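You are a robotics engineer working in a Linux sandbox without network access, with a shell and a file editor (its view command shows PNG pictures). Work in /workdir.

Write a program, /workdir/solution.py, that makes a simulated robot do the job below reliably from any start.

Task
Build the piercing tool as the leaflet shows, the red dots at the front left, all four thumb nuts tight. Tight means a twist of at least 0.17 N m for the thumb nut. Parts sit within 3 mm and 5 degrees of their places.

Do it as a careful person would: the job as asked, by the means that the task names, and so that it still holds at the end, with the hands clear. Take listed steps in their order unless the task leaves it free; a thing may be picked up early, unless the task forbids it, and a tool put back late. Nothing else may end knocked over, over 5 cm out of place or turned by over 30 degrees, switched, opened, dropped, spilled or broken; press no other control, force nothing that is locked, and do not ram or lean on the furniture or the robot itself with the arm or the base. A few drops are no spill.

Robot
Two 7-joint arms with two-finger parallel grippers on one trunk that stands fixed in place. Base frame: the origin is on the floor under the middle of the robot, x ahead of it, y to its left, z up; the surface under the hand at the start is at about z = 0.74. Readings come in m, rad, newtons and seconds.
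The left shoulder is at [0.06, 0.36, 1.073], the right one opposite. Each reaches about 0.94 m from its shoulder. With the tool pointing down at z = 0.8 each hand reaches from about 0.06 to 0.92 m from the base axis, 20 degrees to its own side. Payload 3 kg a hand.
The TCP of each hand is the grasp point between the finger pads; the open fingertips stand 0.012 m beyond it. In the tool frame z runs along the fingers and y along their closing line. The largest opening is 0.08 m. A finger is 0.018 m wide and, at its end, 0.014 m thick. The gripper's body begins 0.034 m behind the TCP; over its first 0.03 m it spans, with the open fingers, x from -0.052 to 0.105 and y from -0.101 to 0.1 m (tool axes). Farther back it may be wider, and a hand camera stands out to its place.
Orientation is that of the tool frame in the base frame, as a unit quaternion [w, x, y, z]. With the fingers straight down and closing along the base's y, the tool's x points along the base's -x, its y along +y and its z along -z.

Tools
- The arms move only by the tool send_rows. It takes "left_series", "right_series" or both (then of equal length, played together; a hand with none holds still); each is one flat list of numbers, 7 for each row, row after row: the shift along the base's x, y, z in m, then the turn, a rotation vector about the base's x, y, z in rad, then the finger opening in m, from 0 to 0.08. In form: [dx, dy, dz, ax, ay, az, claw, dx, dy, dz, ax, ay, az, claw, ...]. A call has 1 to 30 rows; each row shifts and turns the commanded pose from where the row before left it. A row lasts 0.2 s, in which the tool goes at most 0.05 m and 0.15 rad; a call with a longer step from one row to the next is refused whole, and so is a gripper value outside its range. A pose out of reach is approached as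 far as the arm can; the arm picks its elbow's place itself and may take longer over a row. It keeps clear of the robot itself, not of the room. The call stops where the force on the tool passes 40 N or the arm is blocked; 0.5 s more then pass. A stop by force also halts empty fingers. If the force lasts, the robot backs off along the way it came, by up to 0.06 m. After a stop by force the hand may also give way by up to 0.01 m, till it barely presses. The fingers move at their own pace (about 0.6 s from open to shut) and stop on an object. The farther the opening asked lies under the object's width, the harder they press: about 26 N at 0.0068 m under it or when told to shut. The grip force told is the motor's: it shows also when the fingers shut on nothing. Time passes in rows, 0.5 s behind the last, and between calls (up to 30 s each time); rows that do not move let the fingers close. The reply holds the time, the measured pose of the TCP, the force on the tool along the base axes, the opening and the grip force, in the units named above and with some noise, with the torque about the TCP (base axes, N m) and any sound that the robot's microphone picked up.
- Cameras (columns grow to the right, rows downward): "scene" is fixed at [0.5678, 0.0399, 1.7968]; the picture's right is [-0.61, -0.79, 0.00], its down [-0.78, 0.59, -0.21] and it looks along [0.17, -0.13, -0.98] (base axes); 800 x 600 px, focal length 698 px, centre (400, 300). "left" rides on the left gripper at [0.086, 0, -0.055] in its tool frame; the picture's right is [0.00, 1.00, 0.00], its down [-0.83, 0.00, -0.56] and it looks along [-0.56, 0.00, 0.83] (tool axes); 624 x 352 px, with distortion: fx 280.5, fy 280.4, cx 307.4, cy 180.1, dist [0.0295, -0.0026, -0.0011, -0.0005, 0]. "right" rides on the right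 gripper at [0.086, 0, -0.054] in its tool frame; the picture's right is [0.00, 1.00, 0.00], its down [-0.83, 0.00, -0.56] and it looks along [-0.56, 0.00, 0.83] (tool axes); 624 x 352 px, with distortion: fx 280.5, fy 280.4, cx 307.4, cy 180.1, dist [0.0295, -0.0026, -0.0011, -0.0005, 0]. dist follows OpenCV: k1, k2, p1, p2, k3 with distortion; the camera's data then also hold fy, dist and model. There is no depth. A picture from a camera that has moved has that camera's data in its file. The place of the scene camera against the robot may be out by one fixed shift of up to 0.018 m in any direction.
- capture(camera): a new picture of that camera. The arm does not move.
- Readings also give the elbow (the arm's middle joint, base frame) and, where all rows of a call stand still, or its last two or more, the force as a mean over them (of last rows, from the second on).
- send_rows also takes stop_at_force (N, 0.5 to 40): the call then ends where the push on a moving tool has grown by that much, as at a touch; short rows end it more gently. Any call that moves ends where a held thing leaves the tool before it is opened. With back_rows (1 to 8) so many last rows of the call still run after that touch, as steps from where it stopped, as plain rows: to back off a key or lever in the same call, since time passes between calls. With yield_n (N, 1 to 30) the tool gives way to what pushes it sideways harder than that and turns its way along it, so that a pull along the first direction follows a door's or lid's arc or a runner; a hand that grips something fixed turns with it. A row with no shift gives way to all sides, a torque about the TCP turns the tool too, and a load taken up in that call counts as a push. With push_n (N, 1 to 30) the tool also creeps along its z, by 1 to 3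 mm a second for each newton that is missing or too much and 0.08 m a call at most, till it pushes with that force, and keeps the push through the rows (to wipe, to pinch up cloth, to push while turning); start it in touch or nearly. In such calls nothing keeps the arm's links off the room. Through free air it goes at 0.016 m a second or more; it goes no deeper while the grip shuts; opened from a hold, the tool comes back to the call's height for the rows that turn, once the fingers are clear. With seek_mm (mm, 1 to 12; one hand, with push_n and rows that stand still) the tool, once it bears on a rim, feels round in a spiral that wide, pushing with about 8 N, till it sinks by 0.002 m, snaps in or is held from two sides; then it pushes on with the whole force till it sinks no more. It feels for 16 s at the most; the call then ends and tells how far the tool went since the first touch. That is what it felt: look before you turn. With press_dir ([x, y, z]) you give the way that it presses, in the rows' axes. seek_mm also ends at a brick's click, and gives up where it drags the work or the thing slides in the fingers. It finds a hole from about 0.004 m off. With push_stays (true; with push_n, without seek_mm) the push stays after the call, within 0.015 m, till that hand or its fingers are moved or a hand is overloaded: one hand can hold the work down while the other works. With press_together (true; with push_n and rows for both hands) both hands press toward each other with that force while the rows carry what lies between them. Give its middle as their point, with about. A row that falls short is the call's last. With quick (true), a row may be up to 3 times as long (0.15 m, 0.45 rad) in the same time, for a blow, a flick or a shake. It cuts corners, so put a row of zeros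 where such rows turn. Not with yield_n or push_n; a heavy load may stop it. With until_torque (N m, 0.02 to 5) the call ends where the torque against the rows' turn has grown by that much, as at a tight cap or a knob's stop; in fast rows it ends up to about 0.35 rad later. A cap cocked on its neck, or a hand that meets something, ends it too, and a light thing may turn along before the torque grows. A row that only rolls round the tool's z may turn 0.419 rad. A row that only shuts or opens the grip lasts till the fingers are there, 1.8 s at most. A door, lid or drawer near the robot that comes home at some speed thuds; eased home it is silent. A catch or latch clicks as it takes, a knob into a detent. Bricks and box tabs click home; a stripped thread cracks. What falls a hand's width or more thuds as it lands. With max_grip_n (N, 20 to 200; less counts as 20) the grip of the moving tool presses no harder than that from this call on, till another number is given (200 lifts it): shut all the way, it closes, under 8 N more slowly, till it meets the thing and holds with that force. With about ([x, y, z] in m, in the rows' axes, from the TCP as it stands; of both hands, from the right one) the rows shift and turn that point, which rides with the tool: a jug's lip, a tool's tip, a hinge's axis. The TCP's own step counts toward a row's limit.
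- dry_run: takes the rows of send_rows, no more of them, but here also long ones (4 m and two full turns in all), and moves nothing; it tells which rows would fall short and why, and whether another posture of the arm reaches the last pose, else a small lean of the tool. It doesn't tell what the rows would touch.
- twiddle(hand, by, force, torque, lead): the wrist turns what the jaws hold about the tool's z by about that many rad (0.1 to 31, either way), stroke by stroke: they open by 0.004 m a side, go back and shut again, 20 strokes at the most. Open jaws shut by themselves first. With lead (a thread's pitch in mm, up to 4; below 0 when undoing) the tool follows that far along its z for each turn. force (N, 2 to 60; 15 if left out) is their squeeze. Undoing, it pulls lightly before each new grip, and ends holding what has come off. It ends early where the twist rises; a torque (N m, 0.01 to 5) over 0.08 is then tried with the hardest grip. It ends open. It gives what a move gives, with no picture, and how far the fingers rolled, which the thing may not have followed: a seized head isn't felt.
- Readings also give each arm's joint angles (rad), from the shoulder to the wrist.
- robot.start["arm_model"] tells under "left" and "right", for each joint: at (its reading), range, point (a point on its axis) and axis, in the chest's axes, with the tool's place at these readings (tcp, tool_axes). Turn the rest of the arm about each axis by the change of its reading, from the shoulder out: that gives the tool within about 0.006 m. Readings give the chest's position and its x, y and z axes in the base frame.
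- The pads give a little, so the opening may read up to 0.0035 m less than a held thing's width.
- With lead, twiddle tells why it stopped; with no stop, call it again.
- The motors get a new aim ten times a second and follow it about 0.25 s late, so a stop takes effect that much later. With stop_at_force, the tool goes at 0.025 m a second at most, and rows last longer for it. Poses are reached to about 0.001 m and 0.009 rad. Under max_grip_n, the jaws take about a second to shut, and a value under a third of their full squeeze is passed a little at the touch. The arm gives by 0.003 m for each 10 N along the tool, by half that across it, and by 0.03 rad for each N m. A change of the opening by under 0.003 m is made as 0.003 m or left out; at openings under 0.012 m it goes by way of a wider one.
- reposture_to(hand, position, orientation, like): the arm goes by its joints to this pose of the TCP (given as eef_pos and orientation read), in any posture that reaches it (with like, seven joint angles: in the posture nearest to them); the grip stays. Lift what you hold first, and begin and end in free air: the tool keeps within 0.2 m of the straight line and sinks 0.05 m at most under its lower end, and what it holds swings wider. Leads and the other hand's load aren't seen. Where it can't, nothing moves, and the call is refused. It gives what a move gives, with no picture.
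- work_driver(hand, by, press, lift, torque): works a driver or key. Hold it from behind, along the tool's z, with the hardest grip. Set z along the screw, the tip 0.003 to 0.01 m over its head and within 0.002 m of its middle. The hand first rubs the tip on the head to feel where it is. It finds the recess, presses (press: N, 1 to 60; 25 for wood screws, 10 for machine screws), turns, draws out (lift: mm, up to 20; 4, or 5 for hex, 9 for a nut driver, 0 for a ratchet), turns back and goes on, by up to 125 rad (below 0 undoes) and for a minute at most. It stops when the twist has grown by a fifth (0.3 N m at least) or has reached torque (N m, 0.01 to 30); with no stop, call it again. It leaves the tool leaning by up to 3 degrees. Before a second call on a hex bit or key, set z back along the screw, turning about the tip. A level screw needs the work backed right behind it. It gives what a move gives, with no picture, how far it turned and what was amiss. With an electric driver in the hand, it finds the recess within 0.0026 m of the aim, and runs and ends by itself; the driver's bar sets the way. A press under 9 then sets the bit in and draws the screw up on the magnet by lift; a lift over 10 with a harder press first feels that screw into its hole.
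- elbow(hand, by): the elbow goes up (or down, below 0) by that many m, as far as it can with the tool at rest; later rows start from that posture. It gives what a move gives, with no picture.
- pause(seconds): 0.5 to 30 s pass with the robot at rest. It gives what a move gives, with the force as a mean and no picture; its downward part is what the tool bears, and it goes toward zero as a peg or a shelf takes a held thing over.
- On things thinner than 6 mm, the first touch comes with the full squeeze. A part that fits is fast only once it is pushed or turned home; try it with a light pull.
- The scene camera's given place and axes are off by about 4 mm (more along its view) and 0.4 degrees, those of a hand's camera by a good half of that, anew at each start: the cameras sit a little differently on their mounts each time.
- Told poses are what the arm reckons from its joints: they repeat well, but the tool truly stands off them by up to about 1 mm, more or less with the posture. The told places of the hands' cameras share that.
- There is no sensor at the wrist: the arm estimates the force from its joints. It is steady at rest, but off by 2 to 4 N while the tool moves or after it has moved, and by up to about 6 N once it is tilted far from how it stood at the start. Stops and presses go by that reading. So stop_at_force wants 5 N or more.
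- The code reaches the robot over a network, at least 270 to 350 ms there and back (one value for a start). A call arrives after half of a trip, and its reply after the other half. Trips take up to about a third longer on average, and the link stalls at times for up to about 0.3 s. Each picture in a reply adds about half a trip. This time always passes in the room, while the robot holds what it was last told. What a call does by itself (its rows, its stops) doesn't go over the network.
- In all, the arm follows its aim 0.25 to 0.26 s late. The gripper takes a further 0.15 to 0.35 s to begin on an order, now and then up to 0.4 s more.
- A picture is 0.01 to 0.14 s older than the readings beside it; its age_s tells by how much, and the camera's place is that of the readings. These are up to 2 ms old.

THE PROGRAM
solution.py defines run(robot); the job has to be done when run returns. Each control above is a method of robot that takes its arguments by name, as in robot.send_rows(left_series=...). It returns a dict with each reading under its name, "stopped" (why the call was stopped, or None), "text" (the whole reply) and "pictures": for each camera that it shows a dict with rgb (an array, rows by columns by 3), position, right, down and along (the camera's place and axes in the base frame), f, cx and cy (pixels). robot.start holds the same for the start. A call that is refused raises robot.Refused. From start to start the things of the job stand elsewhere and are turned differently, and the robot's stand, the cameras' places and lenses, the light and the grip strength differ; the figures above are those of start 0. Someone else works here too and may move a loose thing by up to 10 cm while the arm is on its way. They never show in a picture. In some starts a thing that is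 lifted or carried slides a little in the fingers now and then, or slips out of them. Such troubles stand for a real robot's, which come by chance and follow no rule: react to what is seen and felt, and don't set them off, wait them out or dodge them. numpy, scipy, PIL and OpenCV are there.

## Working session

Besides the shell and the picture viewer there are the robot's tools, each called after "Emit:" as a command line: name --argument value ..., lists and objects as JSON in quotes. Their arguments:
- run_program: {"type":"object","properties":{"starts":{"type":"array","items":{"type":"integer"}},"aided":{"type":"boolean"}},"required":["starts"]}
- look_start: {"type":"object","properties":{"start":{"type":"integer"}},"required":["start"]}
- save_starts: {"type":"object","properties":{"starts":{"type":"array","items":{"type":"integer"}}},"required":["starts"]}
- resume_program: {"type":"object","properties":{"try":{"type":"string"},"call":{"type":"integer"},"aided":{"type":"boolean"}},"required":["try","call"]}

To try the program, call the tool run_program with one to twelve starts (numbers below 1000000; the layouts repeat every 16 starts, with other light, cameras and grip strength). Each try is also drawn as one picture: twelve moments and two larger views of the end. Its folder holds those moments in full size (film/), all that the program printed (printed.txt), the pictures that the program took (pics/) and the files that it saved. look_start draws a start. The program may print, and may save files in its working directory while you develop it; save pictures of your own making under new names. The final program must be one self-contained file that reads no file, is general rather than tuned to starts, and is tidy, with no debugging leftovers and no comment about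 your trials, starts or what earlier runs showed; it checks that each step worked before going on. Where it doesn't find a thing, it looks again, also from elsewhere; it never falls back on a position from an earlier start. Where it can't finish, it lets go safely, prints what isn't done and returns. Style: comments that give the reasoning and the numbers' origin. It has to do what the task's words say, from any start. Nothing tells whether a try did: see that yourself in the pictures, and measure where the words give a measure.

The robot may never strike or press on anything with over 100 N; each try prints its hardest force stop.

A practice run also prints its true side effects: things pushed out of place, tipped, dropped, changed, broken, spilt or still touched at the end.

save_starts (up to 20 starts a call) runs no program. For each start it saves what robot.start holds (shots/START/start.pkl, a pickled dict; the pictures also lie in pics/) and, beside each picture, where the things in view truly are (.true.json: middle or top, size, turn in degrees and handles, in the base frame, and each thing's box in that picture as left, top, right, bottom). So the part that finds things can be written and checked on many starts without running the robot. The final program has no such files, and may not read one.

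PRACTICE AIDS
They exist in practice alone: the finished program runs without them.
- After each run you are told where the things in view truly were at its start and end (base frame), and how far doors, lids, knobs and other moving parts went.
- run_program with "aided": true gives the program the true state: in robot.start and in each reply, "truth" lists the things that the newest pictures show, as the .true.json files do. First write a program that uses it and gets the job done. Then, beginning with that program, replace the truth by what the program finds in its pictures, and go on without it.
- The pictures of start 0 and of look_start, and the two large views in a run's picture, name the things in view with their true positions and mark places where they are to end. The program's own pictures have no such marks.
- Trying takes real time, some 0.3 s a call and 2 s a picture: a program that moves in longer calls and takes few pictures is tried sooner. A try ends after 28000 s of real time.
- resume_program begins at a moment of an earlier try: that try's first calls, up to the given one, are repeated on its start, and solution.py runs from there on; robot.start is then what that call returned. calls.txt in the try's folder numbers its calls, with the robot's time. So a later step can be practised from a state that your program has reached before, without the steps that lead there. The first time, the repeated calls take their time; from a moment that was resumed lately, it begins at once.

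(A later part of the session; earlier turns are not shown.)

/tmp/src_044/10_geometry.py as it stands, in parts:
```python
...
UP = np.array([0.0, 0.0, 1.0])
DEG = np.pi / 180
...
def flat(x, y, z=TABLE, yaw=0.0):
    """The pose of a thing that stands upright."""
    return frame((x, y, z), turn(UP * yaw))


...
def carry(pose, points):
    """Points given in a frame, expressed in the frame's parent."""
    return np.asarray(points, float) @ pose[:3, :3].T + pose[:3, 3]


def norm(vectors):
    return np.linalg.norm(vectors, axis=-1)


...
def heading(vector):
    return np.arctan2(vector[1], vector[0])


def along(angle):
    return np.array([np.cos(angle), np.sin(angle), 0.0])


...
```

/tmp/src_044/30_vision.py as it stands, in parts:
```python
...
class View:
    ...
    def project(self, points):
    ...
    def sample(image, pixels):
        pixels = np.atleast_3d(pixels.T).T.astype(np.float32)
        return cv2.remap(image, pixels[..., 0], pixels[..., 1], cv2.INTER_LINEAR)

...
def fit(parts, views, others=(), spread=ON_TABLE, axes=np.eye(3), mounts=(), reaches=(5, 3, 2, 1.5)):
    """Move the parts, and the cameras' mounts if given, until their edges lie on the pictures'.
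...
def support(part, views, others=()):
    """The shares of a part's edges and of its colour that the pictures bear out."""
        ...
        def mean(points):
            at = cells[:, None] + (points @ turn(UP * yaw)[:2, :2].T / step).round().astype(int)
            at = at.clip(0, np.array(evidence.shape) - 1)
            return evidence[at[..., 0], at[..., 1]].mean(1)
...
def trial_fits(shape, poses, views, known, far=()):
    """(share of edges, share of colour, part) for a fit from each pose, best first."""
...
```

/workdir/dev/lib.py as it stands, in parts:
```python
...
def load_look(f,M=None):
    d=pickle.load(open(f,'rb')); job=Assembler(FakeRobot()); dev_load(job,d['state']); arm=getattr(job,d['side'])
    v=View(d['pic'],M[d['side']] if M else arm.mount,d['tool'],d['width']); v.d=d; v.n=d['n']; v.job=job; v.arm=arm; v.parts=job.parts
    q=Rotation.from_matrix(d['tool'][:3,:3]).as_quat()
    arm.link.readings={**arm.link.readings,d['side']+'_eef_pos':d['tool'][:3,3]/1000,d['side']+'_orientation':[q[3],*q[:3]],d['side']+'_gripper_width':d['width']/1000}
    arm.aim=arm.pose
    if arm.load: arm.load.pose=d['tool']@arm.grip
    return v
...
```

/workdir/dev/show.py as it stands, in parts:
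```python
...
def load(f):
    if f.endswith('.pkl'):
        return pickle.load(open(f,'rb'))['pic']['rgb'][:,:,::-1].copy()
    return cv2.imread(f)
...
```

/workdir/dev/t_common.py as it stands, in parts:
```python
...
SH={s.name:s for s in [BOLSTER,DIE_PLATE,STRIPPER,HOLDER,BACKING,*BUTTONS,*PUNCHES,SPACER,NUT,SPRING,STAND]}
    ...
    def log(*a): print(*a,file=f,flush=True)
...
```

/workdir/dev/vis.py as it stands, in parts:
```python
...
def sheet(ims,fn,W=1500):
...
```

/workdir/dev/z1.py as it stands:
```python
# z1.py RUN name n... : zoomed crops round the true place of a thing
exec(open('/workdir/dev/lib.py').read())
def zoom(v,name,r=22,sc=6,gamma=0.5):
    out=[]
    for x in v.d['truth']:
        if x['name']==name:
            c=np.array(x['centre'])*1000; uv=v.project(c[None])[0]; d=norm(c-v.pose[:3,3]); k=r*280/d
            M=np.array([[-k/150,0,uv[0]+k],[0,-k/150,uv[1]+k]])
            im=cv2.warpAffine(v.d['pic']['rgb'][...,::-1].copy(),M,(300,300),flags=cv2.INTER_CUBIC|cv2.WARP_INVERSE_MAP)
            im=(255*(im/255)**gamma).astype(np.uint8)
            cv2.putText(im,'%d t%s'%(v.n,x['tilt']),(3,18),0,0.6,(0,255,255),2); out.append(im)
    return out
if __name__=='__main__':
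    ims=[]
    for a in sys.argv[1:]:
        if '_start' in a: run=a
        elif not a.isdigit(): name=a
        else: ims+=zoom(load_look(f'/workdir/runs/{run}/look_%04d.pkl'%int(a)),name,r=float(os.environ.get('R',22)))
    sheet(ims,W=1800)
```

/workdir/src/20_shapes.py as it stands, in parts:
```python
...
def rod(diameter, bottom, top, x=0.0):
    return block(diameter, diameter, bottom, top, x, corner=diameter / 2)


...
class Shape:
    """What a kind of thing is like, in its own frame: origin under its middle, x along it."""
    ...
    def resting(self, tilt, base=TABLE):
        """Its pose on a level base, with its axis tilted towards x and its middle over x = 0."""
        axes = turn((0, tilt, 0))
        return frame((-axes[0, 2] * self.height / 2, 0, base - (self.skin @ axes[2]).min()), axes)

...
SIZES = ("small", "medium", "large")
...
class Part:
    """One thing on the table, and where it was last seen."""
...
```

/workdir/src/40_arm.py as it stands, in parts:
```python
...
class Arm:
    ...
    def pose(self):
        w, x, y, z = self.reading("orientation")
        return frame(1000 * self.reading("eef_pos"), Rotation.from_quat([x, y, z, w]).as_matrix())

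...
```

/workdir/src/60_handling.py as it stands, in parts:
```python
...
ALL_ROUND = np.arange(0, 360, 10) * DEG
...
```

View /workdir/v/leaf.png

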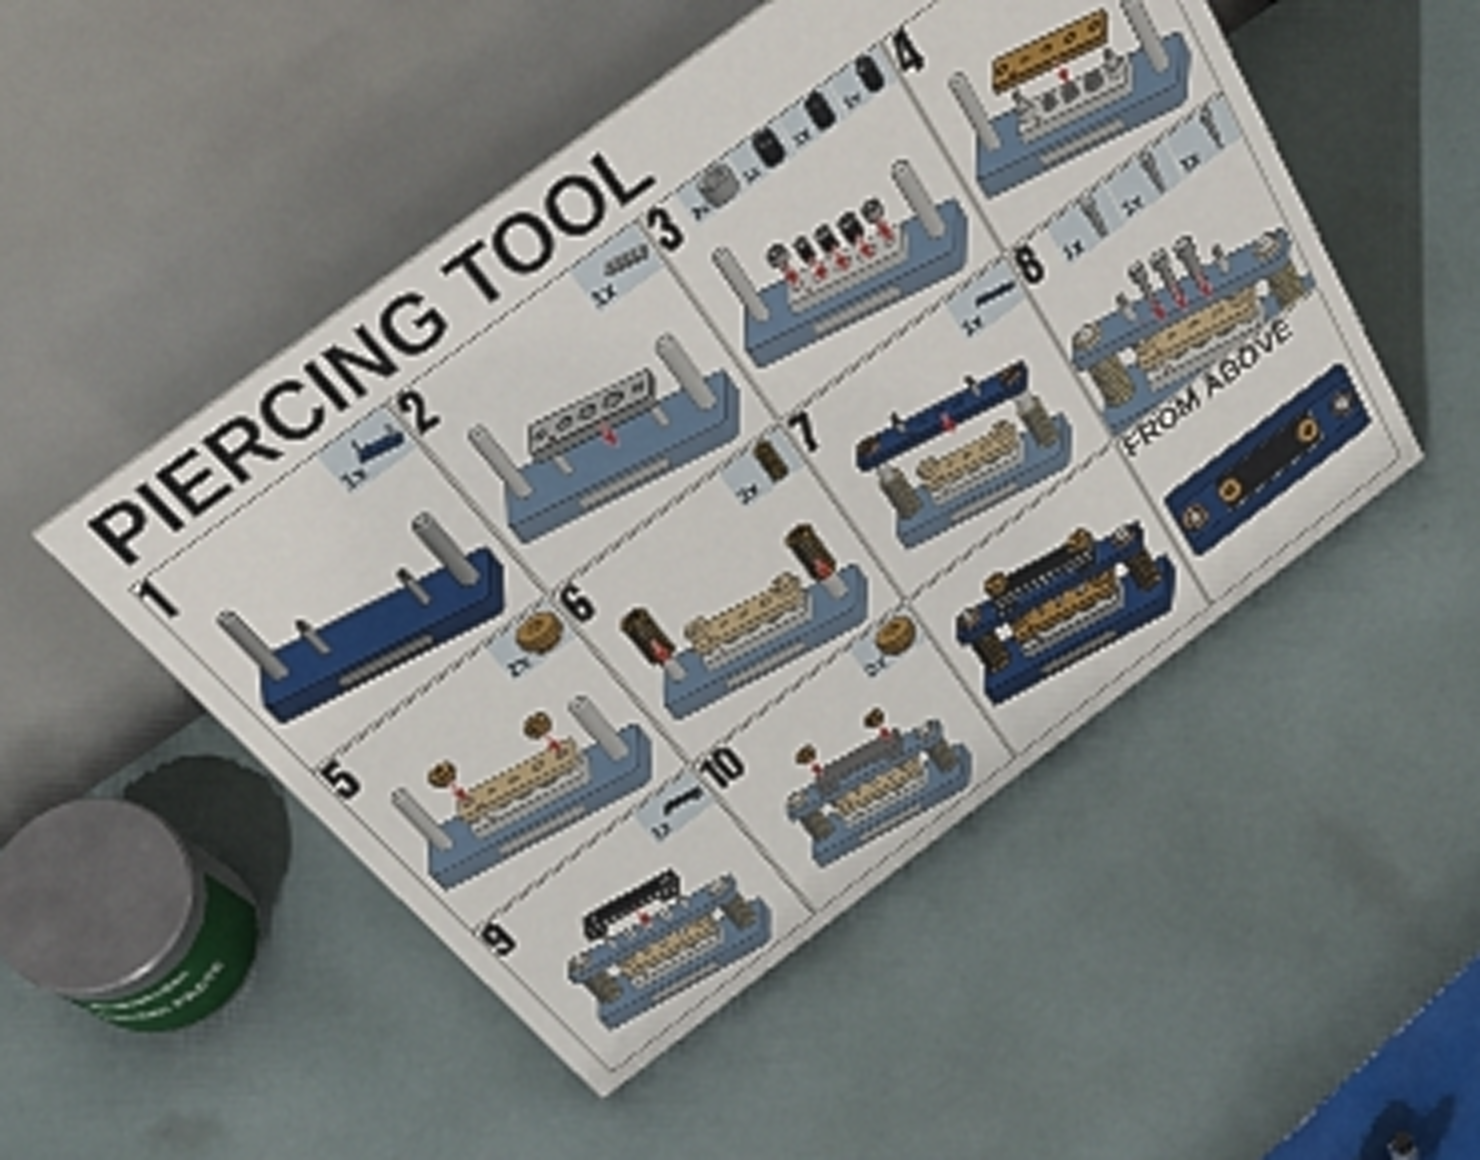

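```bash
cd /workdir && python3 - <<'E'
import pickle,numpy as np,collections
ix=pickle.load(open('/workdir/dev/index.pkl','rb'))
for run,name in (('048_start87','spacer'),('041_start67','die spring'),('048_start87','die spring')):
  print(run,name,[(n,t) for (r,n),d in ix.items() if r==run for nm,c,y,t in d['truth'] if nm==name and np.linalg.norm(c-d['tool'][:3,3])<65])
E
cat > /tmp/z.py <<'E'
__name__='x'
exec(open('/workdir/dev/z1.py').read())
ix=pickle.load(open('/workdir/dev/index.pkl','rb'))
ims=[]
for run,name,r,mx in (('048_start87','spacer',16,10),('045_start74','spacer',16,1),('047_start74','spacer',16,1),('041_start67','die spring',42,12)):
    k=0
    for (rr,n),d in ix.items():
        if rr==run:
            for i,(nm,c,y,t) in enumerate([x for x in d['truth'] if x[0]==name]):
                if np.linalg.norm(c-d['tool'][:3,3])<(45 if run=='048_start87' else 75) and k<mx:
                    ims.append(zoom(load_look(f'/workdir/runs/{run}/look_%04d.pkl'%n),name,r=r,gamma=0.7)[i]); k+=1
sheet(ims,W=1800)
E
python3 /tmp/z.py
```

```text
048_start87 spacer [(94, 0), (125, 0), (427, 0), (435, 0), (443, 0), (447, 0), (511, 180), (520, 180), (528, 180), (608, 180), (616, 180), (645, 180)]
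041_start67 die spring [(580, 0), (643, 0), (652, 0), (661, 0), (666, 90), (674, 179), (681, 180), (685, 180), (693, 179), (702, 180)]
048_start87 die spring [(48, 0), (56, 0), (63, 0), (75, 0), (648, 0), (656, 0), (665, 0), (669, 0), (734, 90), (742, 0), (749, 0), (753, 0), (761, 0), (769, 0)]
```

View /workdir/v/a.png

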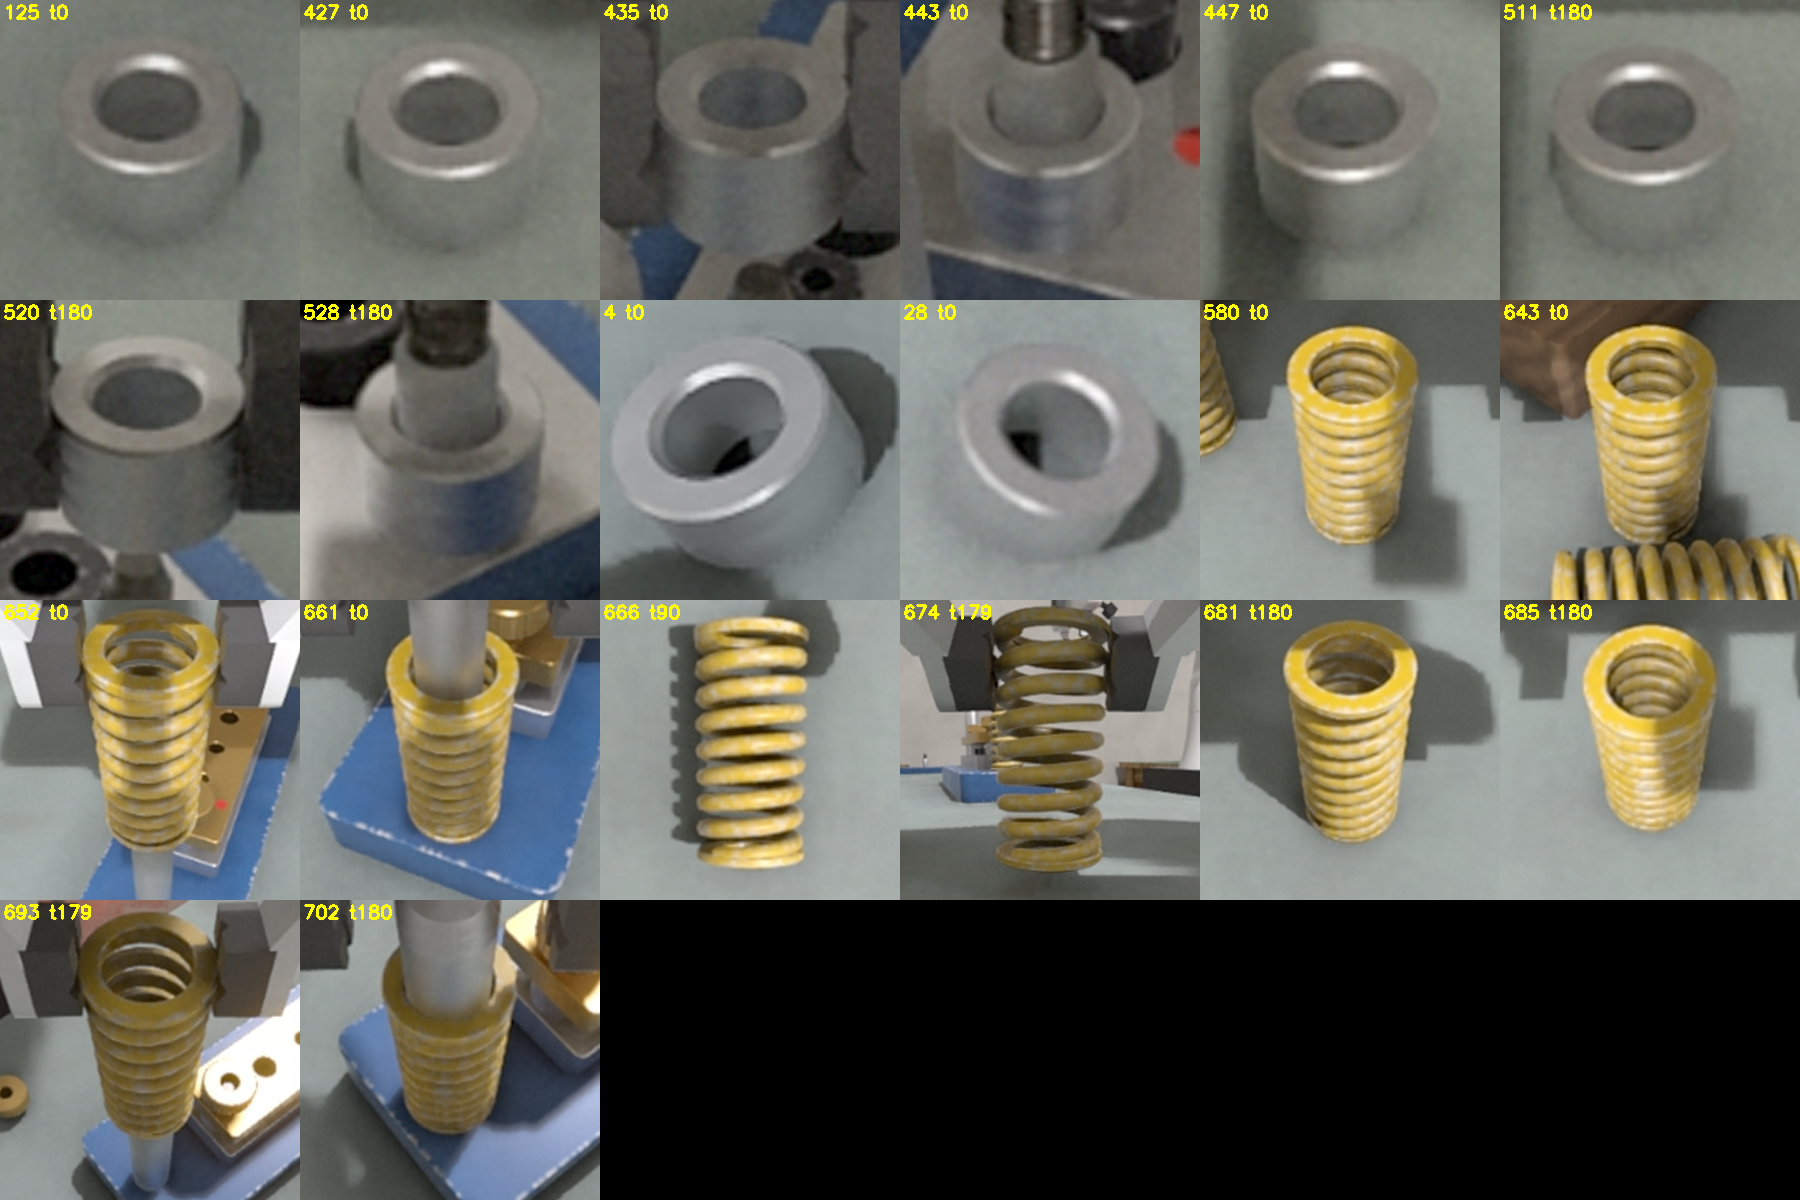

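```bash
cd /workdir && cat > dev/e1.py <<'E'
exec(open('/workdir/dev/lib.py').read())
ix=pickle.load(open('/workdir/dev/index.pkl','rb'))
import collections
groups=collections.defaultdict(list)
for (run,n),d in ix.items():
    for nm,c,y,t in d['truth']:
        if 'button' in nm and np.linalg.norm(c-d['tool'][:3,3])<90 and c[2]<752 and not any(d['load']): groups[run,nm,tuple(np.round(c/2)),t].append(n)
def both(shape,c,d):
    D=shape.width; bore=shape.holes[0][3]*2
    return (Shape('a','black',[rod(D,c-0.5,22.3),rod(D-2*d,-0.5,c-0.5)],[rod(bore,0,22)]),Shape('b','black',[rod(D,-0.3,22.5-c),rod(D-2*d,22.5-c,22.5)],[rod(bore,0,22)]))
cases=[]
for (run,nm,c,t),ns in groups.items():
    if t==0 and len(ns)<2: continue
    vs=[load_look(f'/workdir/runs/{run}/look_%04d.pkl'%n) for n in ns]
    x=[x for x in vs[0].d['truth'] if x['name']==nm][0]; c=np.array(x['centre'])*1000; sh=SH[nm]
    others=[p for p in vs[0].parts if p.name!=nm]
    poses=[flat(*c[:2],0,a*DEG)@sh.resting((t==90)*np.pi/2) for a in (range(0,180,20) if t==90 else [0])]
    e,p,tr=trial_fits(sh,poses,vs,others)[0]
    cases.append((run,nm,t,ns,vs,tr,others))
if __name__=='__main__':
  for run,nm,t,ns,vs,tr,others in cases:
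    out=[]
    for c,d in ((1,1),(1.3,1.3),(1.6,1.6),(2,1.2)):
        r=[]
        for s in both(tr.shape,c,d):
            q=Part(s,tr.pose); fit([q],vs,others); r.append(support(q,vs,others)[0])
        out.append('%.2f %+.2f'%(max(r),r[0]-r[1]))
    print(run,nm[:5],t,ns,' | '.join(out))
E
python3 dev/e1.py
```

```text
041_start64 large 0 [50, 110] 0.71 +0.24 | 0.64 +0.27 | 0.66 +0.32 | 0.62 +0.27
041_start64 mediu 0 [125, 312] 0.79 +0.24 | 0.74 +0.24 | 0.76 +0.26 | 0.74 +0.28
041_start65 small 0 [131, 286] 0.59 +0.13 | 0.60 +0.25 | 0.63 +0.27 | 0.59 +0.20
041_start65 mediu 0 [131, 286, 420, 484, 567] 0.65 +0.22 | 0.62 +0.23 | 0.64 +0.27 | 0.62 +0.26
041_start65 large 0 [131, 286, 420, 484, 567, 604] 0.61 +0.18 | 0.60 +0.22 | 0.56 +0.22 | 0.54 +0.19
041_start65 small 0 [303, 351] 0.50 +0.03 | 0.51 +0.03 | 0.52 +0.12 | 0.53 +0.06
041_start65 small 90 [420, 484] 0.57 -0.03 | 0.61 -0.04 | 0.62 -0.08 | 0.53 +0.00
041_start65 small 90 [500, 507] 0.36 +0.03 | 0.39 +0.05 | 0.41 +0.06 | 0.40 +0.04
041_start66 small 0 [53, 73] 0.58 +0.16 | 0.56 +0.15 | 0.55 +0.17 | 0.53 +0.13
041_start66 large 0 [53, 93] 0.68 +0.21 | 0.66 +0.28 | 0.61 +0.26 | 0.58 +0.21
041_start66 mediu 0 [69, 133, 149, 153, 168, 338] 0.80 +0.16 | 0.73 +0.19 | 0.72 +0.24 | 0.70 +0.19
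041_start66 small 0 [89, 300] 0.78 +0.17 | 0.79 +0.30 | 0.82 +0.39 | 0.74 +0.29
041_start66 large 0 [109, 374] 0.69 +0.29 | 0.64 +0.29 | 0.68 +0.37 | 0.64 +0.29
041_start67 mediu 0 [65, 89, 254] 0.66 +0.18 | 0.64 +0.17 | 0.64 +0.19 | 0.59 +0.18
041_start67 large 0 [108, 124, 216, 291] 0.69 +0.21 | 0.64 +0.24 | 0.62 +0.27 | 0.56 +0.16
041_start68 mediu 0 [161, 291] 0.81 +0.25 | 0.77 +0.29 | 0.80 +0.38 | 0.75 +0.24
041_start68 large 0 [182, 291, 327] 0.78 +0.33 | 0.77 +0.36 | 0.78 +0.40 | 0.74 +0.31
041_start68 small 0 [248, 252] 0.69 +0.19 | 0.76 +0.29 | 0.78 +0.32 | 0.72 +0.24
041_start69 mediu 0 [52, 113, 178] 0.70 +0.25 | 0.72 +0.29 | 0.68 +0.28 | 0.63 +0.23
041_start69 small 0 [68, 193, 197] 0.61 +0.20 | 0.66 +0.24 | 0.65 +0.24 | 0.60 +0.20
041_start69 large 0 [68, 113, 193, 197] 0.72 +0.22 | 0.69 +0.25 | 0.65 +0.26 | 0.60 +0.17
041_start69 mediu 0 [193, 197] 0.60 +0.05 | 0.66 +0.12 | 0.66 +0.14 | 0.60 +0.13
041_start70 large 0 [68, 460] 0.74 +0.16 | 0.75 +0.22 | 0.74 +0.32 | 0.67 +0.22
041_start70 small 0 [237, 255, 385] 0.64 +0.17 | 0.59 +0.19 | 0.61 +0.22 | 0.56 +0.13
041_start70 mediu 0 [237, 422] 0.82 +0.20 | 0.78 +0.26 | 0.77 +0.28 | 0.75 +0.24
041_start71 small 0 [67, 86] 0.69 +0.21 | 0.64 +0.23 | 0.66 +0.24 | 0.61 +0.20
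041_start71 large 0 [67, 82, 141, 287, 324] 0.73 +0.15 | 0.72 +0.25 | 0.68 +0.31 | 0.65 +0.21
041_start71 mediu 0 [82, 141, 287] 0.77 +0.11 | 0.70 +0.19 | 0.72 +0.28 | 0.65 +0.18
041_start71 small 0 [102, 249] 0.74 +0.23 | 0.70 +0.22 | 0.76 +0.30 | 0.66 +0.19
044_start66 small 0 [51, 70] 0.55 +0.08 | 0.54 +0.15 | 0.51 +0.17 | 0.51 +0.13
044_start66 large 0 [51, 89] 0.63 +0.10 | 0.57 +0.13 | 0.56 +0.22 | 0.55 +0.18
044_start66 mediu 0 [66, 128, 143, 147, 163, 332] 0.76 +0.18 | 0.74 +0.23 | 0.73 +0.27 | 0.68 +0.23
044_start66 small 0 [85, 295] 0.77 +0.18 | 0.77 +0.27 | 0.80 +0.35 | 0.74 +0.28
044_start66 large 0 [104, 368] 0.69 +0.20 | 0.67 +0.26 | 0.69 +0.33 | 0.62 +0.24
044_start68 mediu 0 [165, 302] 0.76 +0.20 | 0.72 +0.26 | 0.77 +0.34 | 0.71 +0.28
044_start68 large 0 [186, 302, 337] 0.76 +0.32 | 0.74 +0.37 | 0.75 +0.38 | 0.71 +0.32
044_start68 small 0 [257, 261] 0.76 +0.24 | 0.77 +0.25 | 0.78 +0.26 | 0.76 +0.22
044_start69 mediu 0 [54, 181] 0.58 -0.02 | 0.67 +0.12 | 0.71 +0.18 | 0.62 +0.14
044_start69 small 0 [70, 197, 246] 0.51 +0.09 | 0.52 +0.12 | 0.55 +0.18 | 0.51 +0.14
044_start69 large 0 [70, 181, 197, 246, 266, 426, 487, 525] 0.66 +0.18 | 0.65 +0.26 | 0.60 +0.25 | 0.58 +0.20
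044_start69 small 0 [262, 390] 0.65 +0.12 | 0.72 +0.22 | 0.76 +0.26 | 0.68 +0.23
044_start69 mediu 0 [266, 426, 487] 0.76 +0.28 | 0.76 +0.34 | 0.75 +0.38 | 0.75 +0.32
044_start71 small 0 [68, 87] 0.69 +0.22 | 0.63 +0.19 | 0.67 +0.25 | 0.59 +0.14
044_start71 large 0 [68, 83, 142, 288, 325] 0.67 +0.09 | 0.67 +0.20 | 0.64 +0.24 | 0.61 +0.16
044_start71 mediu 0 [83, 142, 288] 0.76 +0.14 | 0.76 +0.24 | 0.75 +0.27 | 0.72 +0.25
044_start71 small 0 [102, 252] 0.73 +0.29 | 0.70 +0.25 | 0.72 +0.27 | 0.66 +0.20
044_start72 small 0 [67, 242] 0.70 +0.25 | 0.67 +0.31 | 0.70 +0.28 | 0.62 +0.20
044_start72 large 0 [71, 89, 161] 0.68 +0.15 | 0.67 +0.25 | 0.66 +0.28 | 0.62 +0.19
044_start72 mediu 0 [89, 161, 177, 279] 0.71 +0.17 | 0.69 +0.22 | 0.66 +0.23 | 0.66 +0.21
044_start72 large 0 [177, 279, 320] 0.69 +0.21 | 0.68 +0.30 | 0.69 +0.33 | 0.64 +0.30
044_start73 small 0 [49, 53, 57, 117, 137] 0.50 +0.08 | 0.53 +0.12 | 0.53 +0.16 | 0.50 +0.12
044_start74 large 0 [52, 323] 0.74 +0.22 | 0.70 +0.27 | 0.69 +0.34 | 0.68 +0.25
044_start74 small 0 [69, 132, 147, 247] 0.62 +0.17 | 0.67 +0.24 | 0.66 +0.25 | 0.61 +0.20
044_start74 mediu 0 [132, 285] 0.78 +0.22 | 0.71 +0.23 | 0.77 +0.33 | 0.70 +0.20
044_start75 mediu 0 [69, 266] 0.79 +0.10 | 0.79 +0.18 | 0.78 +0.33 | 0.74 +0.23
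044_start75 small 0 [148, 163, 226] 0.62 +0.10 | 0.56 +0.09 | 0.61 +0.13 | 0.51 +0.02
044_start75 large 0 [163, 226, 300] 0.67 +0.16 | 0.64 +0.25 | 0.64 +0.28 | 0.63 +0.22
044_start76 large 0 [98, 266, 283] 0.69 +0.31 | 0.66 +0.32 | 0.58 +0.26 | 0.56 +0.26
044_start76 small 0 [113, 117] 0.53 +0.10 | 0.61 +0.26 | 0.63 +0.28 | 0.58 +0.24
044_start76 mediu 0 [113, 117] 0.80 +0.21 | 0.72 +0.21 | 0.72 +0.22 | 0.69 +0.21
044_start77 mediu 0 [103, 119, 123] 0.69 +0.16 | 0.70 +0.23 | 0.69 +0.29 | 0.66 +0.25
044_start77 large 0 [119, 123, 138, 352, 390] 0.71 +0.11 | 0.71 +0.18 | 0.68 +0.24 | 0.64 +0.16
044_start77 mediu 0 [138, 352] 0.81 +0.23 | 0.80 +0.31 | 0.79 +0.33 | 0.75 +0.29
044_start77 small 0 [216, 315] 0.69 +0.23 | 0.61 +0.22 | 0.67 +0.33 | 0.63 +0.26
044_start78 large 0 [68, 431] 0.76 +0.24 | 0.74 +0.26 | 0.75 +0.29 | 0.66 +0.22
044_start78 small 0 [88, 208] 0.53 +0.08 | 0.47 +0.08 | 0.50 +0.15 | 0.47 +0.08
044_start78 mediu 0 [88, 208, 395] 0.70 +0.16 | 0.67 +0.18 | 0.65 +0.22 | 0.59 +0.12
044_start79 large 0 [51, 67, 256, 294, 331] 0.74 +0.18 | 0.71 +0.22 | 0.66 +0.24 | 0.64 +0.16
044_start79 small 0 [67, 256] 0.76 +0.26 | 0.72 +0.24 | 0.76 +0.28 | 0.68 +0.19
044_start79 mediu 0 [67, 256, 294] 0.75 +0.18 | 0.70 +0.18 | 0.71 +0.28 | 0.67 +0.16
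048_start80 large 0 [49, 65] 0.69 +0.17 | 0.66 +0.20 | 0.65 +0.24 | 0.63 +0.21
048_start80 small 90 [367] 0.55 +0.12 | 0.62 +0.20 | 0.62 +0.17 | 0.62 +0.18
048_start80 small 0 [383, 388] 0.60 +0.17 | 0.63 +0.21 | 0.63 +0.27 | 0.56 +0.18
048_start80 small 180 [452] 0.58 +0.02 | 0.65 -0.03 | 0.66 +0.07 | 0.61 -0.01
048_start80 small 90 [549, 554, 558, 562, 624] 0.44 +0.01 | 0.40 -0.03 | 0.37 -0.02 | 0.38 -0.02
048_start80 small 180 [640, 645] 0.67 -0.10 | 0.61 -0.02 | 0.63 +0.06 | 0.58 -0.01
048_start80 small 180 [852, 856] 0.71 -0.16 | 0.68 -0.13 | 0.58 -0.02 | 0.58 -0.07
048_start81 mediu 0 [49, 115] 0.80 +0.26 | 0.78 +0.28 | 0.77 +0.32 | 0.75 +0.26
048_start81 large 0 [115, 130, 240, 260] 0.83 +0.19 | 0.76 +0.22 | 0.77 +0.30 | 0.73 +0.22
048_start81 small 0 [130, 240] 0.70 +0.21 | 0.68 +0.20 | 0.70 +0.24 | 0.65 +0.19
048_start81 mediu 0 [130, 188, 240, 260, 275, 368] 0.72 +0.22 | 0.70 +0.27 | 0.71 +0.31 | 0.70 +0.26
048_start81 small 0 [256, 331] 0.57 +0.07 | 0.58 +0.13 | 0.56 +0.08 | 0.59 +0.18
048_start81 large 0 [275, 368, 407, 469] 0.50 +0.08 | 0.55 +0.10 | 0.55 +0.14 | 0.50 +0.08
048_start82 small 0 [51, 276] 0.59 +0.19 | 0.54 +0.14 | 0.57 +0.19 | 0.53 +0.11
048_start82 large 0 [51, 71] 0.59 +0.08 | 0.50 +0.05 | 0.52 +0.11 | 0.50 +0.10
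048_start82 mediu 0 [67, 110, 125, 129, 144, 316] 0.75 +0.19 | 0.73 +0.22 | 0.71 +0.24 | 0.67 +0.20
048_start82 large 0 [86, 276, 353] 0.72 +0.21 | 0.71 +0.27 | 0.74 +0.35 | 0.70 +0.27
048_start83 mediu 0 [68, 141, 158, 321] 0.59 +0.11 | 0.62 +0.18 | 0.59 +0.19 | 0.57 +0.17
048_start83 large 0 [181, 196, 286, 539] 0.67 +0.10 | 0.64 +0.15 | 0.57 +0.17 | 0.56 +0.12
048_start83 mediu 90 [388] 0.66 -0.18 | 0.66 -0.21 | 0.58 -0.10 | 0.65 -0.15
048_start83 mediu 90 [404, 411] 0.64 -0.05 | 0.60 -0.02 | 0.55 +0.01 | 0.59 -0.07
048_start83 mediu 90 [479] 0.74 -0.21 | 0.83 -0.38 | 0.86 -0.37 | 0.74 -0.14
048_start83 mediu 0 [496, 501] 0.77 +0.15 | 0.71 +0.17 | 0.72 +0.26 | 0.70 +0.19
048_start84 large 0 [182, 409] 0.68 +0.24 | 0.66 +0.29 | 0.67 +0.30 | 0.65 +0.27
048_start84 small 0 [254, 258] 0.74 +0.21 | 0.74 +0.23 | 0.75 +0.26 | 0.70 +0.21
048_start84 mediu 0 [298, 302, 306, 363, 367] 0.67 +0.19 | 0.69 +0.24 | 0.67 +0.26 | 0.64 +0.25
048_start85 mediu 0 [54, 111, 199] 0.68 +0.06 | 0.75 +0.23 | 0.75 +0.28 | 0.67 +0.24
048_start85 small 0 [69, 126, 179] 0.61 +0.19 | 0.60 +0.25 | 0.59 +0.24 | 0.60 +0.22
048_start85 large 0 [69, 111, 126, 179, 199, 425] 0.66 +0.29 | 0.66 +0.34 | 0.63 +0.33 | 0.58 +0.27
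048_start85 small 0 [195, 348] 0.69 +0.21 | 0.69 +0.21 | 0.73 +0.29 | 0.65 +0.19
048_start85 mediu 0 [214, 386] 0.67 +0.08 | 0.66 +0.12 | 0.63 +0.11 | 0.59 +0.06
048_start86 small 0 [161, 178] 0.67 +0.20 | 0.62 +0.21 | 0.63 +0.27 | 0.61 +0.19
048_start87 small 0 [48, 67] 0.00 +0.00 | 0.00 +0.00 | 0.00 +0.00 | 0.00 +0.00
048_start87 mediu 0 [67, 86] 0.69 +0.22 | 0.65 +0.22 | 0.62 +0.22 | 0.60 +0.20
048_start87 small 0 [82, 308] 0.65 +0.21 | 0.60 +0.18 | 0.66 +0.21 | 0.53 +0.13
048_start87 large 0 [86, 101, 345, 386] 0.73 +0.19 | 0.72 +0.27 | 0.70 +0.31 | 0.64 +0.20
048_start87 mediu 0 [101, 345] 0.82 +0.25 | 0.75 +0.23 | 0.80 +0.32 | 0.75 +0.32
048_start89 small 0 [68, 203, 218, 391] 0.63 +0.10 | 0.62 +0.16 | 0.62 +0.19 | 0.58 +0.13
048_start89 large 0 [68, 203] 0.75 +0.13 | 0.73 +0.14 | 0.70 +0.17 | 0.64 +0.13
048_start89 mediu 0 [87, 425] 0.78 +0.21 | 0.76 +0.26 | 0.76 +0.29 | 0.77 +0.30
048_start89 large 0 [218, 391, 461] 0.74 +0.21 | 0.73 +0.26 | 0.73 +0.31 | 0.66 +0.27
048_start92 large 0 [53, 152] 0.51 +0.15 | 0.54 +0.19 | 0.52 +0.19 | 0.47 +0.17
048_start92 small 0 [68, 72, 314] 0.64 +0.22 | 0.68 +0.27 | 0.70 +0.30 | 0.65 +0.23
048_start92 mediu 0 [68, 72] 0.85 +0.17 | 0.79 +0.23 | 0.77 +0.30 | 0.73 +0.19
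048_start92 mediu 0 [88, 354] 0.83 +0.23 | 0.77 +0.22 | 0.79 +0.27 | 0.74 +0.17
048_start92 large 0 [392, 396, 400, 456] 0.64 +0.24 | 0.59 +0.24 | 0.55 +0.20 | 0.52 +0.20
048_start93 mediu 0 [51, 67, 71] 0.65 +0.14 | 0.62 +0.17 | 0.64 +0.25 | 0.64 +0.24
048_start93 large 0 [67, 71, 87, 304, 342] 0.69 +0.15 | 0.68 +0.21 | 0.63 +0.22 | 0.62 +0.16
048_start93 mediu 0 [87, 304] 0.75 +0.17 | 0.73 +0.18 | 0.71 +0.21 | 0.67 +0.19
048_start93 small 0 [166, 266] 0.61 +0.22 | 0.58 +0.23 | 0.60 +0.25 | 0.56 +0.16
048_start95 large 0 [51, 66, 246, 284, 324] 0.73 +0.21 | 0.70 +0.27 | 0.65 +0.27 | 0.64 +0.19
048_start95 small 0 [66, 246] 0.65 +0.17 | 0.64 +0.18 | 0.66 +0.21 | 0.57 +0.13
048_start95 mediu 0 [66, 246, 284] 0.73 +0.17 | 0.69 +0.19 | 0.69 +0.23 | 0.65 +0.16
```

```bash
cd /workdir && cat > dev/e2.py <<'E'
exec(open('/workdir/dev/lib.py').read())
ix=pickle.load(open('/workdir/dev/index.pkl','rb'))
cases=[]
for (run,n),d in ix.items():
    for nm,c,y,t in d['truth']:
        if 'button' in nm and np.linalg.norm((c-d['tool'][:3,3])[:2])<15 and np.linalg.norm(c-d['tool'][:3,3])<80 and (c[2]<752 or t>175) and not any(d['load']) and (t<3 or t>175):
            v=load_look(f'/workdir/runs/{run}/look_%04d.pkl'%n); others=[p for p in v.parts if p.name!=nm and c[2]<752]
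            p=Part(SH[nm],flat(*c[:2],c[2]-11)); fit([p],[v],others); cases.append((run,n,t,v,p,others))
print(len(cases))
def face(p,less): return Shape('f','black',[rod(p.shape.width-less,21.5,22.5)],[rod(2*p.shape.holes[0][3],22,22)])
res=[]
for run,n,t,v,p,others in cases:
    r=[]
    for less in (0,0.5,1,2,2.5,3):
        q=Part(face(p,less),p.pose); fit([q],[v],others,reaches=(3,2,1.5)); r.append(support(q,[v],others)[0])
    res.append(r)
    if t>90: print(run,n,np.round(r,2))
res=np.array(res); up=np.array([c[2]<90 for c in cases])
print('upright mean',res[up].mean(0))
for a in (0,1):
  for b in (3,4,5): print(a,b,'up',np.percentile(res[up,a]-res[up,b],[0,1,5,25,50]),'down',res[~up,a]-res[~up,b])
E
python3 dev/e2.py
```

```text
230Traceback (most recent call last):
  File "/workdir/dev/e2.py", line 15, in <module>
    q=Part(face(p,less),p.pose); fit([q],[v],others,reaches=(3,2,1.5)); r.append(support(q,[v],others)[0])
                                                                                 ~~~~~~~^^^^^^^^^^^^^^
  File "<string>", line 539, in support
  File "<string>", line 444, in has_colour
  File "<string>", line 432, in sample
cv2.error: OpenCV(4.12.0) /io/opencv/modules/imgproc/src/imgwarp.cpp:1703: error: (-215:Assertion failed) !_map1.empty() in function 'remap'
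```

```bash
cd /workdir && sed -i "s/^def face(p,less): return Shape(\(.*\))$/def face(p,less):\n    s=Shape(\1); s.paint=s.core; return s/" dev/e2.py && python3 dev/e2.py
```

```text
230
041_start65 546 [0.61 0.56 0.75 0.51 0.49 0.39]
048_start80 452 [0.78 0.85 0.83 0.67 0.78 0.83]
048_start80 640 [0.67 0.78 0.81 0.83 0.76 0.74]
048_start80 645 [0.74 0.83 0.9  0.81 0.78 0.71]
048_start80 660 [0.62 0.74 0.78 0.83 0.74 0.71]
048_start80 717 [0.76 0.9  0.92 0.7  0.7  0.68]
048_start80 777 [0.83 0.85 0.92 0.76 0.69 0.74]
048_start80 835 [0.69 0.83 0.83 0.76 0.83 0.71]
048_start80 852 [0.71 0.78 0.88 0.76 0.83 0.71]
048_start80 856 [0.69 0.81 0.91 0.76 0.79 0.74]
upright mean [0.77 0.77 0.73 0.61 0.58 0.56]
0 3 up [-0.2  -0.09 -0.    0.09  0.16] down [ 0.11  0.12 -0.16 -0.07 -0.21  0.06  0.07 -0.07 -0.05 -0.07]
0 4 up [-0.12 -0.03  0.05  0.13  0.2 ] down [ 0.13  0.   -0.09 -0.05 -0.12  0.06  0.14 -0.14 -0.12 -0.1 ]
0 5 up [-0.03  0.    0.09  0.17  0.21] down [ 0.22 -0.05 -0.07  0.02 -0.09  0.08  0.09 -0.02  0.   -0.05]
1 3 up [-0.18 -0.11 -0.02  0.09  0.18] down [ 0.05  0.19 -0.05  0.02 -0.09  0.2   0.09  0.07  0.02  0.05]
1 4 up [-0.04 -0.03  0.01  0.14  0.21] down [ 0.07  0.07  0.02  0.05  0.    0.2   0.16  0.   -0.05  0.01]
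1 5 up [-0.01  0.    0.08  0.17  0.22] down [0.16 0.02 0.05 0.12 0.02 0.22 0.12 0.12 0.07 0.07]
```

```bash
cd /workdir && cat > dev/e3.py <<'E'
exec(open('/workdir/dev/e2.py').read().split('def face')[0])
def top_shortfall(p,v):
    R,r=p.shape.width/2,p.shape.holes[0][3]
    top=carry(p.pose,UP*22)
    ring=np.array([along(a) for a in ALL_ROUND])
    g=np.arange(-2.5,2.51,0.1); cs=top+np.array([(a,b,0) for a in g for b in g])
    val=lambda pts: v.sample(v.image,v.project(pts))
    sc=(np.log(val(cs[:,None]+ring*(r+0.6)).sum(-1)+0.05)-np.log(val(cs[:,None]+ring*(r-0.6)).sum(-1)+0.05)).mean(1)
    c=cs[sc.argmax()]
    away=heading(c-v.pose[:3,3]); arc=np.array([along(away+a*DEG) for a in range(-40,41,5)])
    rad=np.arange(R-2.6,R+1.5,0.1)
    prof=val(c+rad[:,None,None]*arc).mean(1)
    gr=norm(prof[4:]-prof[:-4]); k=gr.argmax()
    return rad[k+2]-R,gr[k],sc.max()
res=np.array([top_shortfall(p,v) for run,n,t,v,p,o in cases]); up=np.array([c[2]<90 for c in cases])
print(res[~up].T)
for nm in SIZES:
    m=up&np.array([c[4].name.startswith(nm) for c in cases]); print(nm,np.percentile(res[m],[0,2,10,50,90,100],axis=0).T)
for i in np.where(up&(res[:,0]<-0.6))[0]: print(cases[i][:2],cases[i][4].name,res[i]*(1,10,1))
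E
python3 dev/e3.py
```

```text
230
[[-1.2  -1.6  -0.6  -0.7  -0.8  -0.8  -1.3  -0.8  -0.8  -0.7 ]
 [ 0.08  0.04  0.12  0.15  0.09  0.12  0.04  0.1   0.15  0.15]
 [ 0.38  1.17  1.19  1.08  1.29  1.13  1.37  1.01  1.02  1.05]]
small [[-2.4  -2.4  -0.56 -0.1   0.1   0.7 ]
 [ 0.02  0.02  0.03  0.11  0.14  0.25]
 [ 0.25  0.27  0.76  1.12  1.39  1.46]]
medium [[-2.4  -1.   -0.62 -0.2  -0.1   0.2 ]
 [ 0.01  0.02  0.04  0.11  0.16  0.19]
 [-0.01  0.65  0.86  1.03  1.25  1.73]]
large [[-1.1  -0.97 -0.7  -0.3  -0.    0.3 ]
 [ 0.01  0.02  0.02  0.1   0.14  0.18]
 [ 0.53  0.74  0.9   1.18  1.48  1.96]]
('041_start64', 418) large die button [-0.6   1.62  1.02]
('041_start65', 303) small die button [-1.2   0.21  0.65]
('041_start66', 374) large die button [-0.7   0.2   1.31]
('041_start68', 248) small die button [-2.4   0.38  0.27]
('041_start69', 193) medium die button [-0.9   0.47  1.38]
('041_start70', 460) large die button [-0.9   0.32  1.16]
('041_start71', 324) large die button [-0.7   0.31  1.28]
('044_start68', 149) medium die button [-0.8   0.38  1.18]
('044_start68', 257) small die button [-2.4   0.44  0.27]
('044_start71', 325) large die button [-0.8   0.32  1.3 ]
('044_start72', 279) medium die button [-0.7   0.2   0.88]
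('044_start72', 320) large die button [-0.6   0.48  0.96]
('044_start75', 69) medium die button [-0.6   0.28  1.16]
('044_start75', 163) large die button [-0.7   1.2   0.93]
('044_start78', 208) small die button [-0.9   0.23  1.09]
('048_start81', 407) large die button [-1.    0.24  1.33]
('048_start81', 469) large die button [-1.1   0.28  1.31]
('048_start83', 496) medium die button [-0.7   0.43  1.11]
('048_start84', 147) medium die button [-1.    0.28  1.11]
('048_start84', 254) small die button [-2.4   0.31  0.25]
('048_start84', 363) medium die button [-2.4   0.41 -0.01]
('048_start85', 214) medium die button [-1.    0.49  0.91]
('048_start85', 386) medium die button [-0.8   0.39  1.01]
('048_start89', 461) large die button [-0.7   0.22  1.06]
('048_start93', 304) medium die button [-0.9   0.26  0.76]
('048_start93', 342) large die button [-0.6   0.57  0.86]
```

```bash
cd /workdir && cat dev/t_state.py | cut -c1-200; cat dev/t_go.py dev/mkstate.py; sed -i 's/(300,300)/(SZ,SZ)/; s#k/150#k/(SZ/2)#g; s/^def zoom/SZ=int(os.environ.get("SZ",300))\ndef zoom/' dev/z1.py; SZ=450 R=16 python3 dev/z1.py 048_start83 "medium die button" 388 479 489 048_start80 "small die button" 542 633 845 041_start65 420 484 2>&1 | tail -1; ls runs/048_start83 | grep -E "look_04[89]"; sed -n 638,642p runs/048_start80/calls.txt | cut -c1-150
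```

```text
STATE=b'\x80\x04\x95c\x0f\x00\x00\x00\x00\x00\x00}\x94(\x8c\x05parts\x94]\x94(\x8c\x07bolster\x94\x8c\x16numpy._core.multiarray\x94\x8c\x0c_reconstruct\x94\x93\x94\x8c\x05numpy\x94\x8c\x07ndarray\x94\
def run(robot):
    job=Assembler(robot); k=dev_load(job,STATE); DEV['max']=250
    loc=lambda p: carry(inverse(job.bolster.pose),p.middle)
    for x,y in ((130,-1),(79,-22),(-28,-74),(-78,-37),(9,-109)):
        p=min(job.loose(NUT,SPACER),key=lambda p:norm(loc(p)[:2]-(x,y))); a=loc(p)
        try: print(job.rake(p),p.name,a,'->',loc(p),DEV['n'])
        except Setback as e: print(e,a,'expected',loc(p),DEV['n'])
    job.survey()
    for p in job.loose(SPACER,NUT): print(p.name,loc(p),round(p.tilt/DEG))
import sys,pickle
d=f'/workdir/runs/{sys.argv[1]}/'
st=pickle.load(open(d+'look_%04d.pkl'%int(sys.argv[2]),'rb'))['state'] if len(sys.argv)>2 else open(d+'state.pkl','rb').read()
open('/workdir/dev/t_state.py','w').write('STATE='+repr(st)+'\n')
L=open(d+'calls.txt').read().strip().split('\n'); print('calls',len(L),L[-1])
look_0489.pkl
look_0496.pkl
638 1237.7 s send_rows
639 1239.3 s send_rows
640 1239.6 s capture
641 1244.2 s send_rows
642 1246.0 s reposture_to
```

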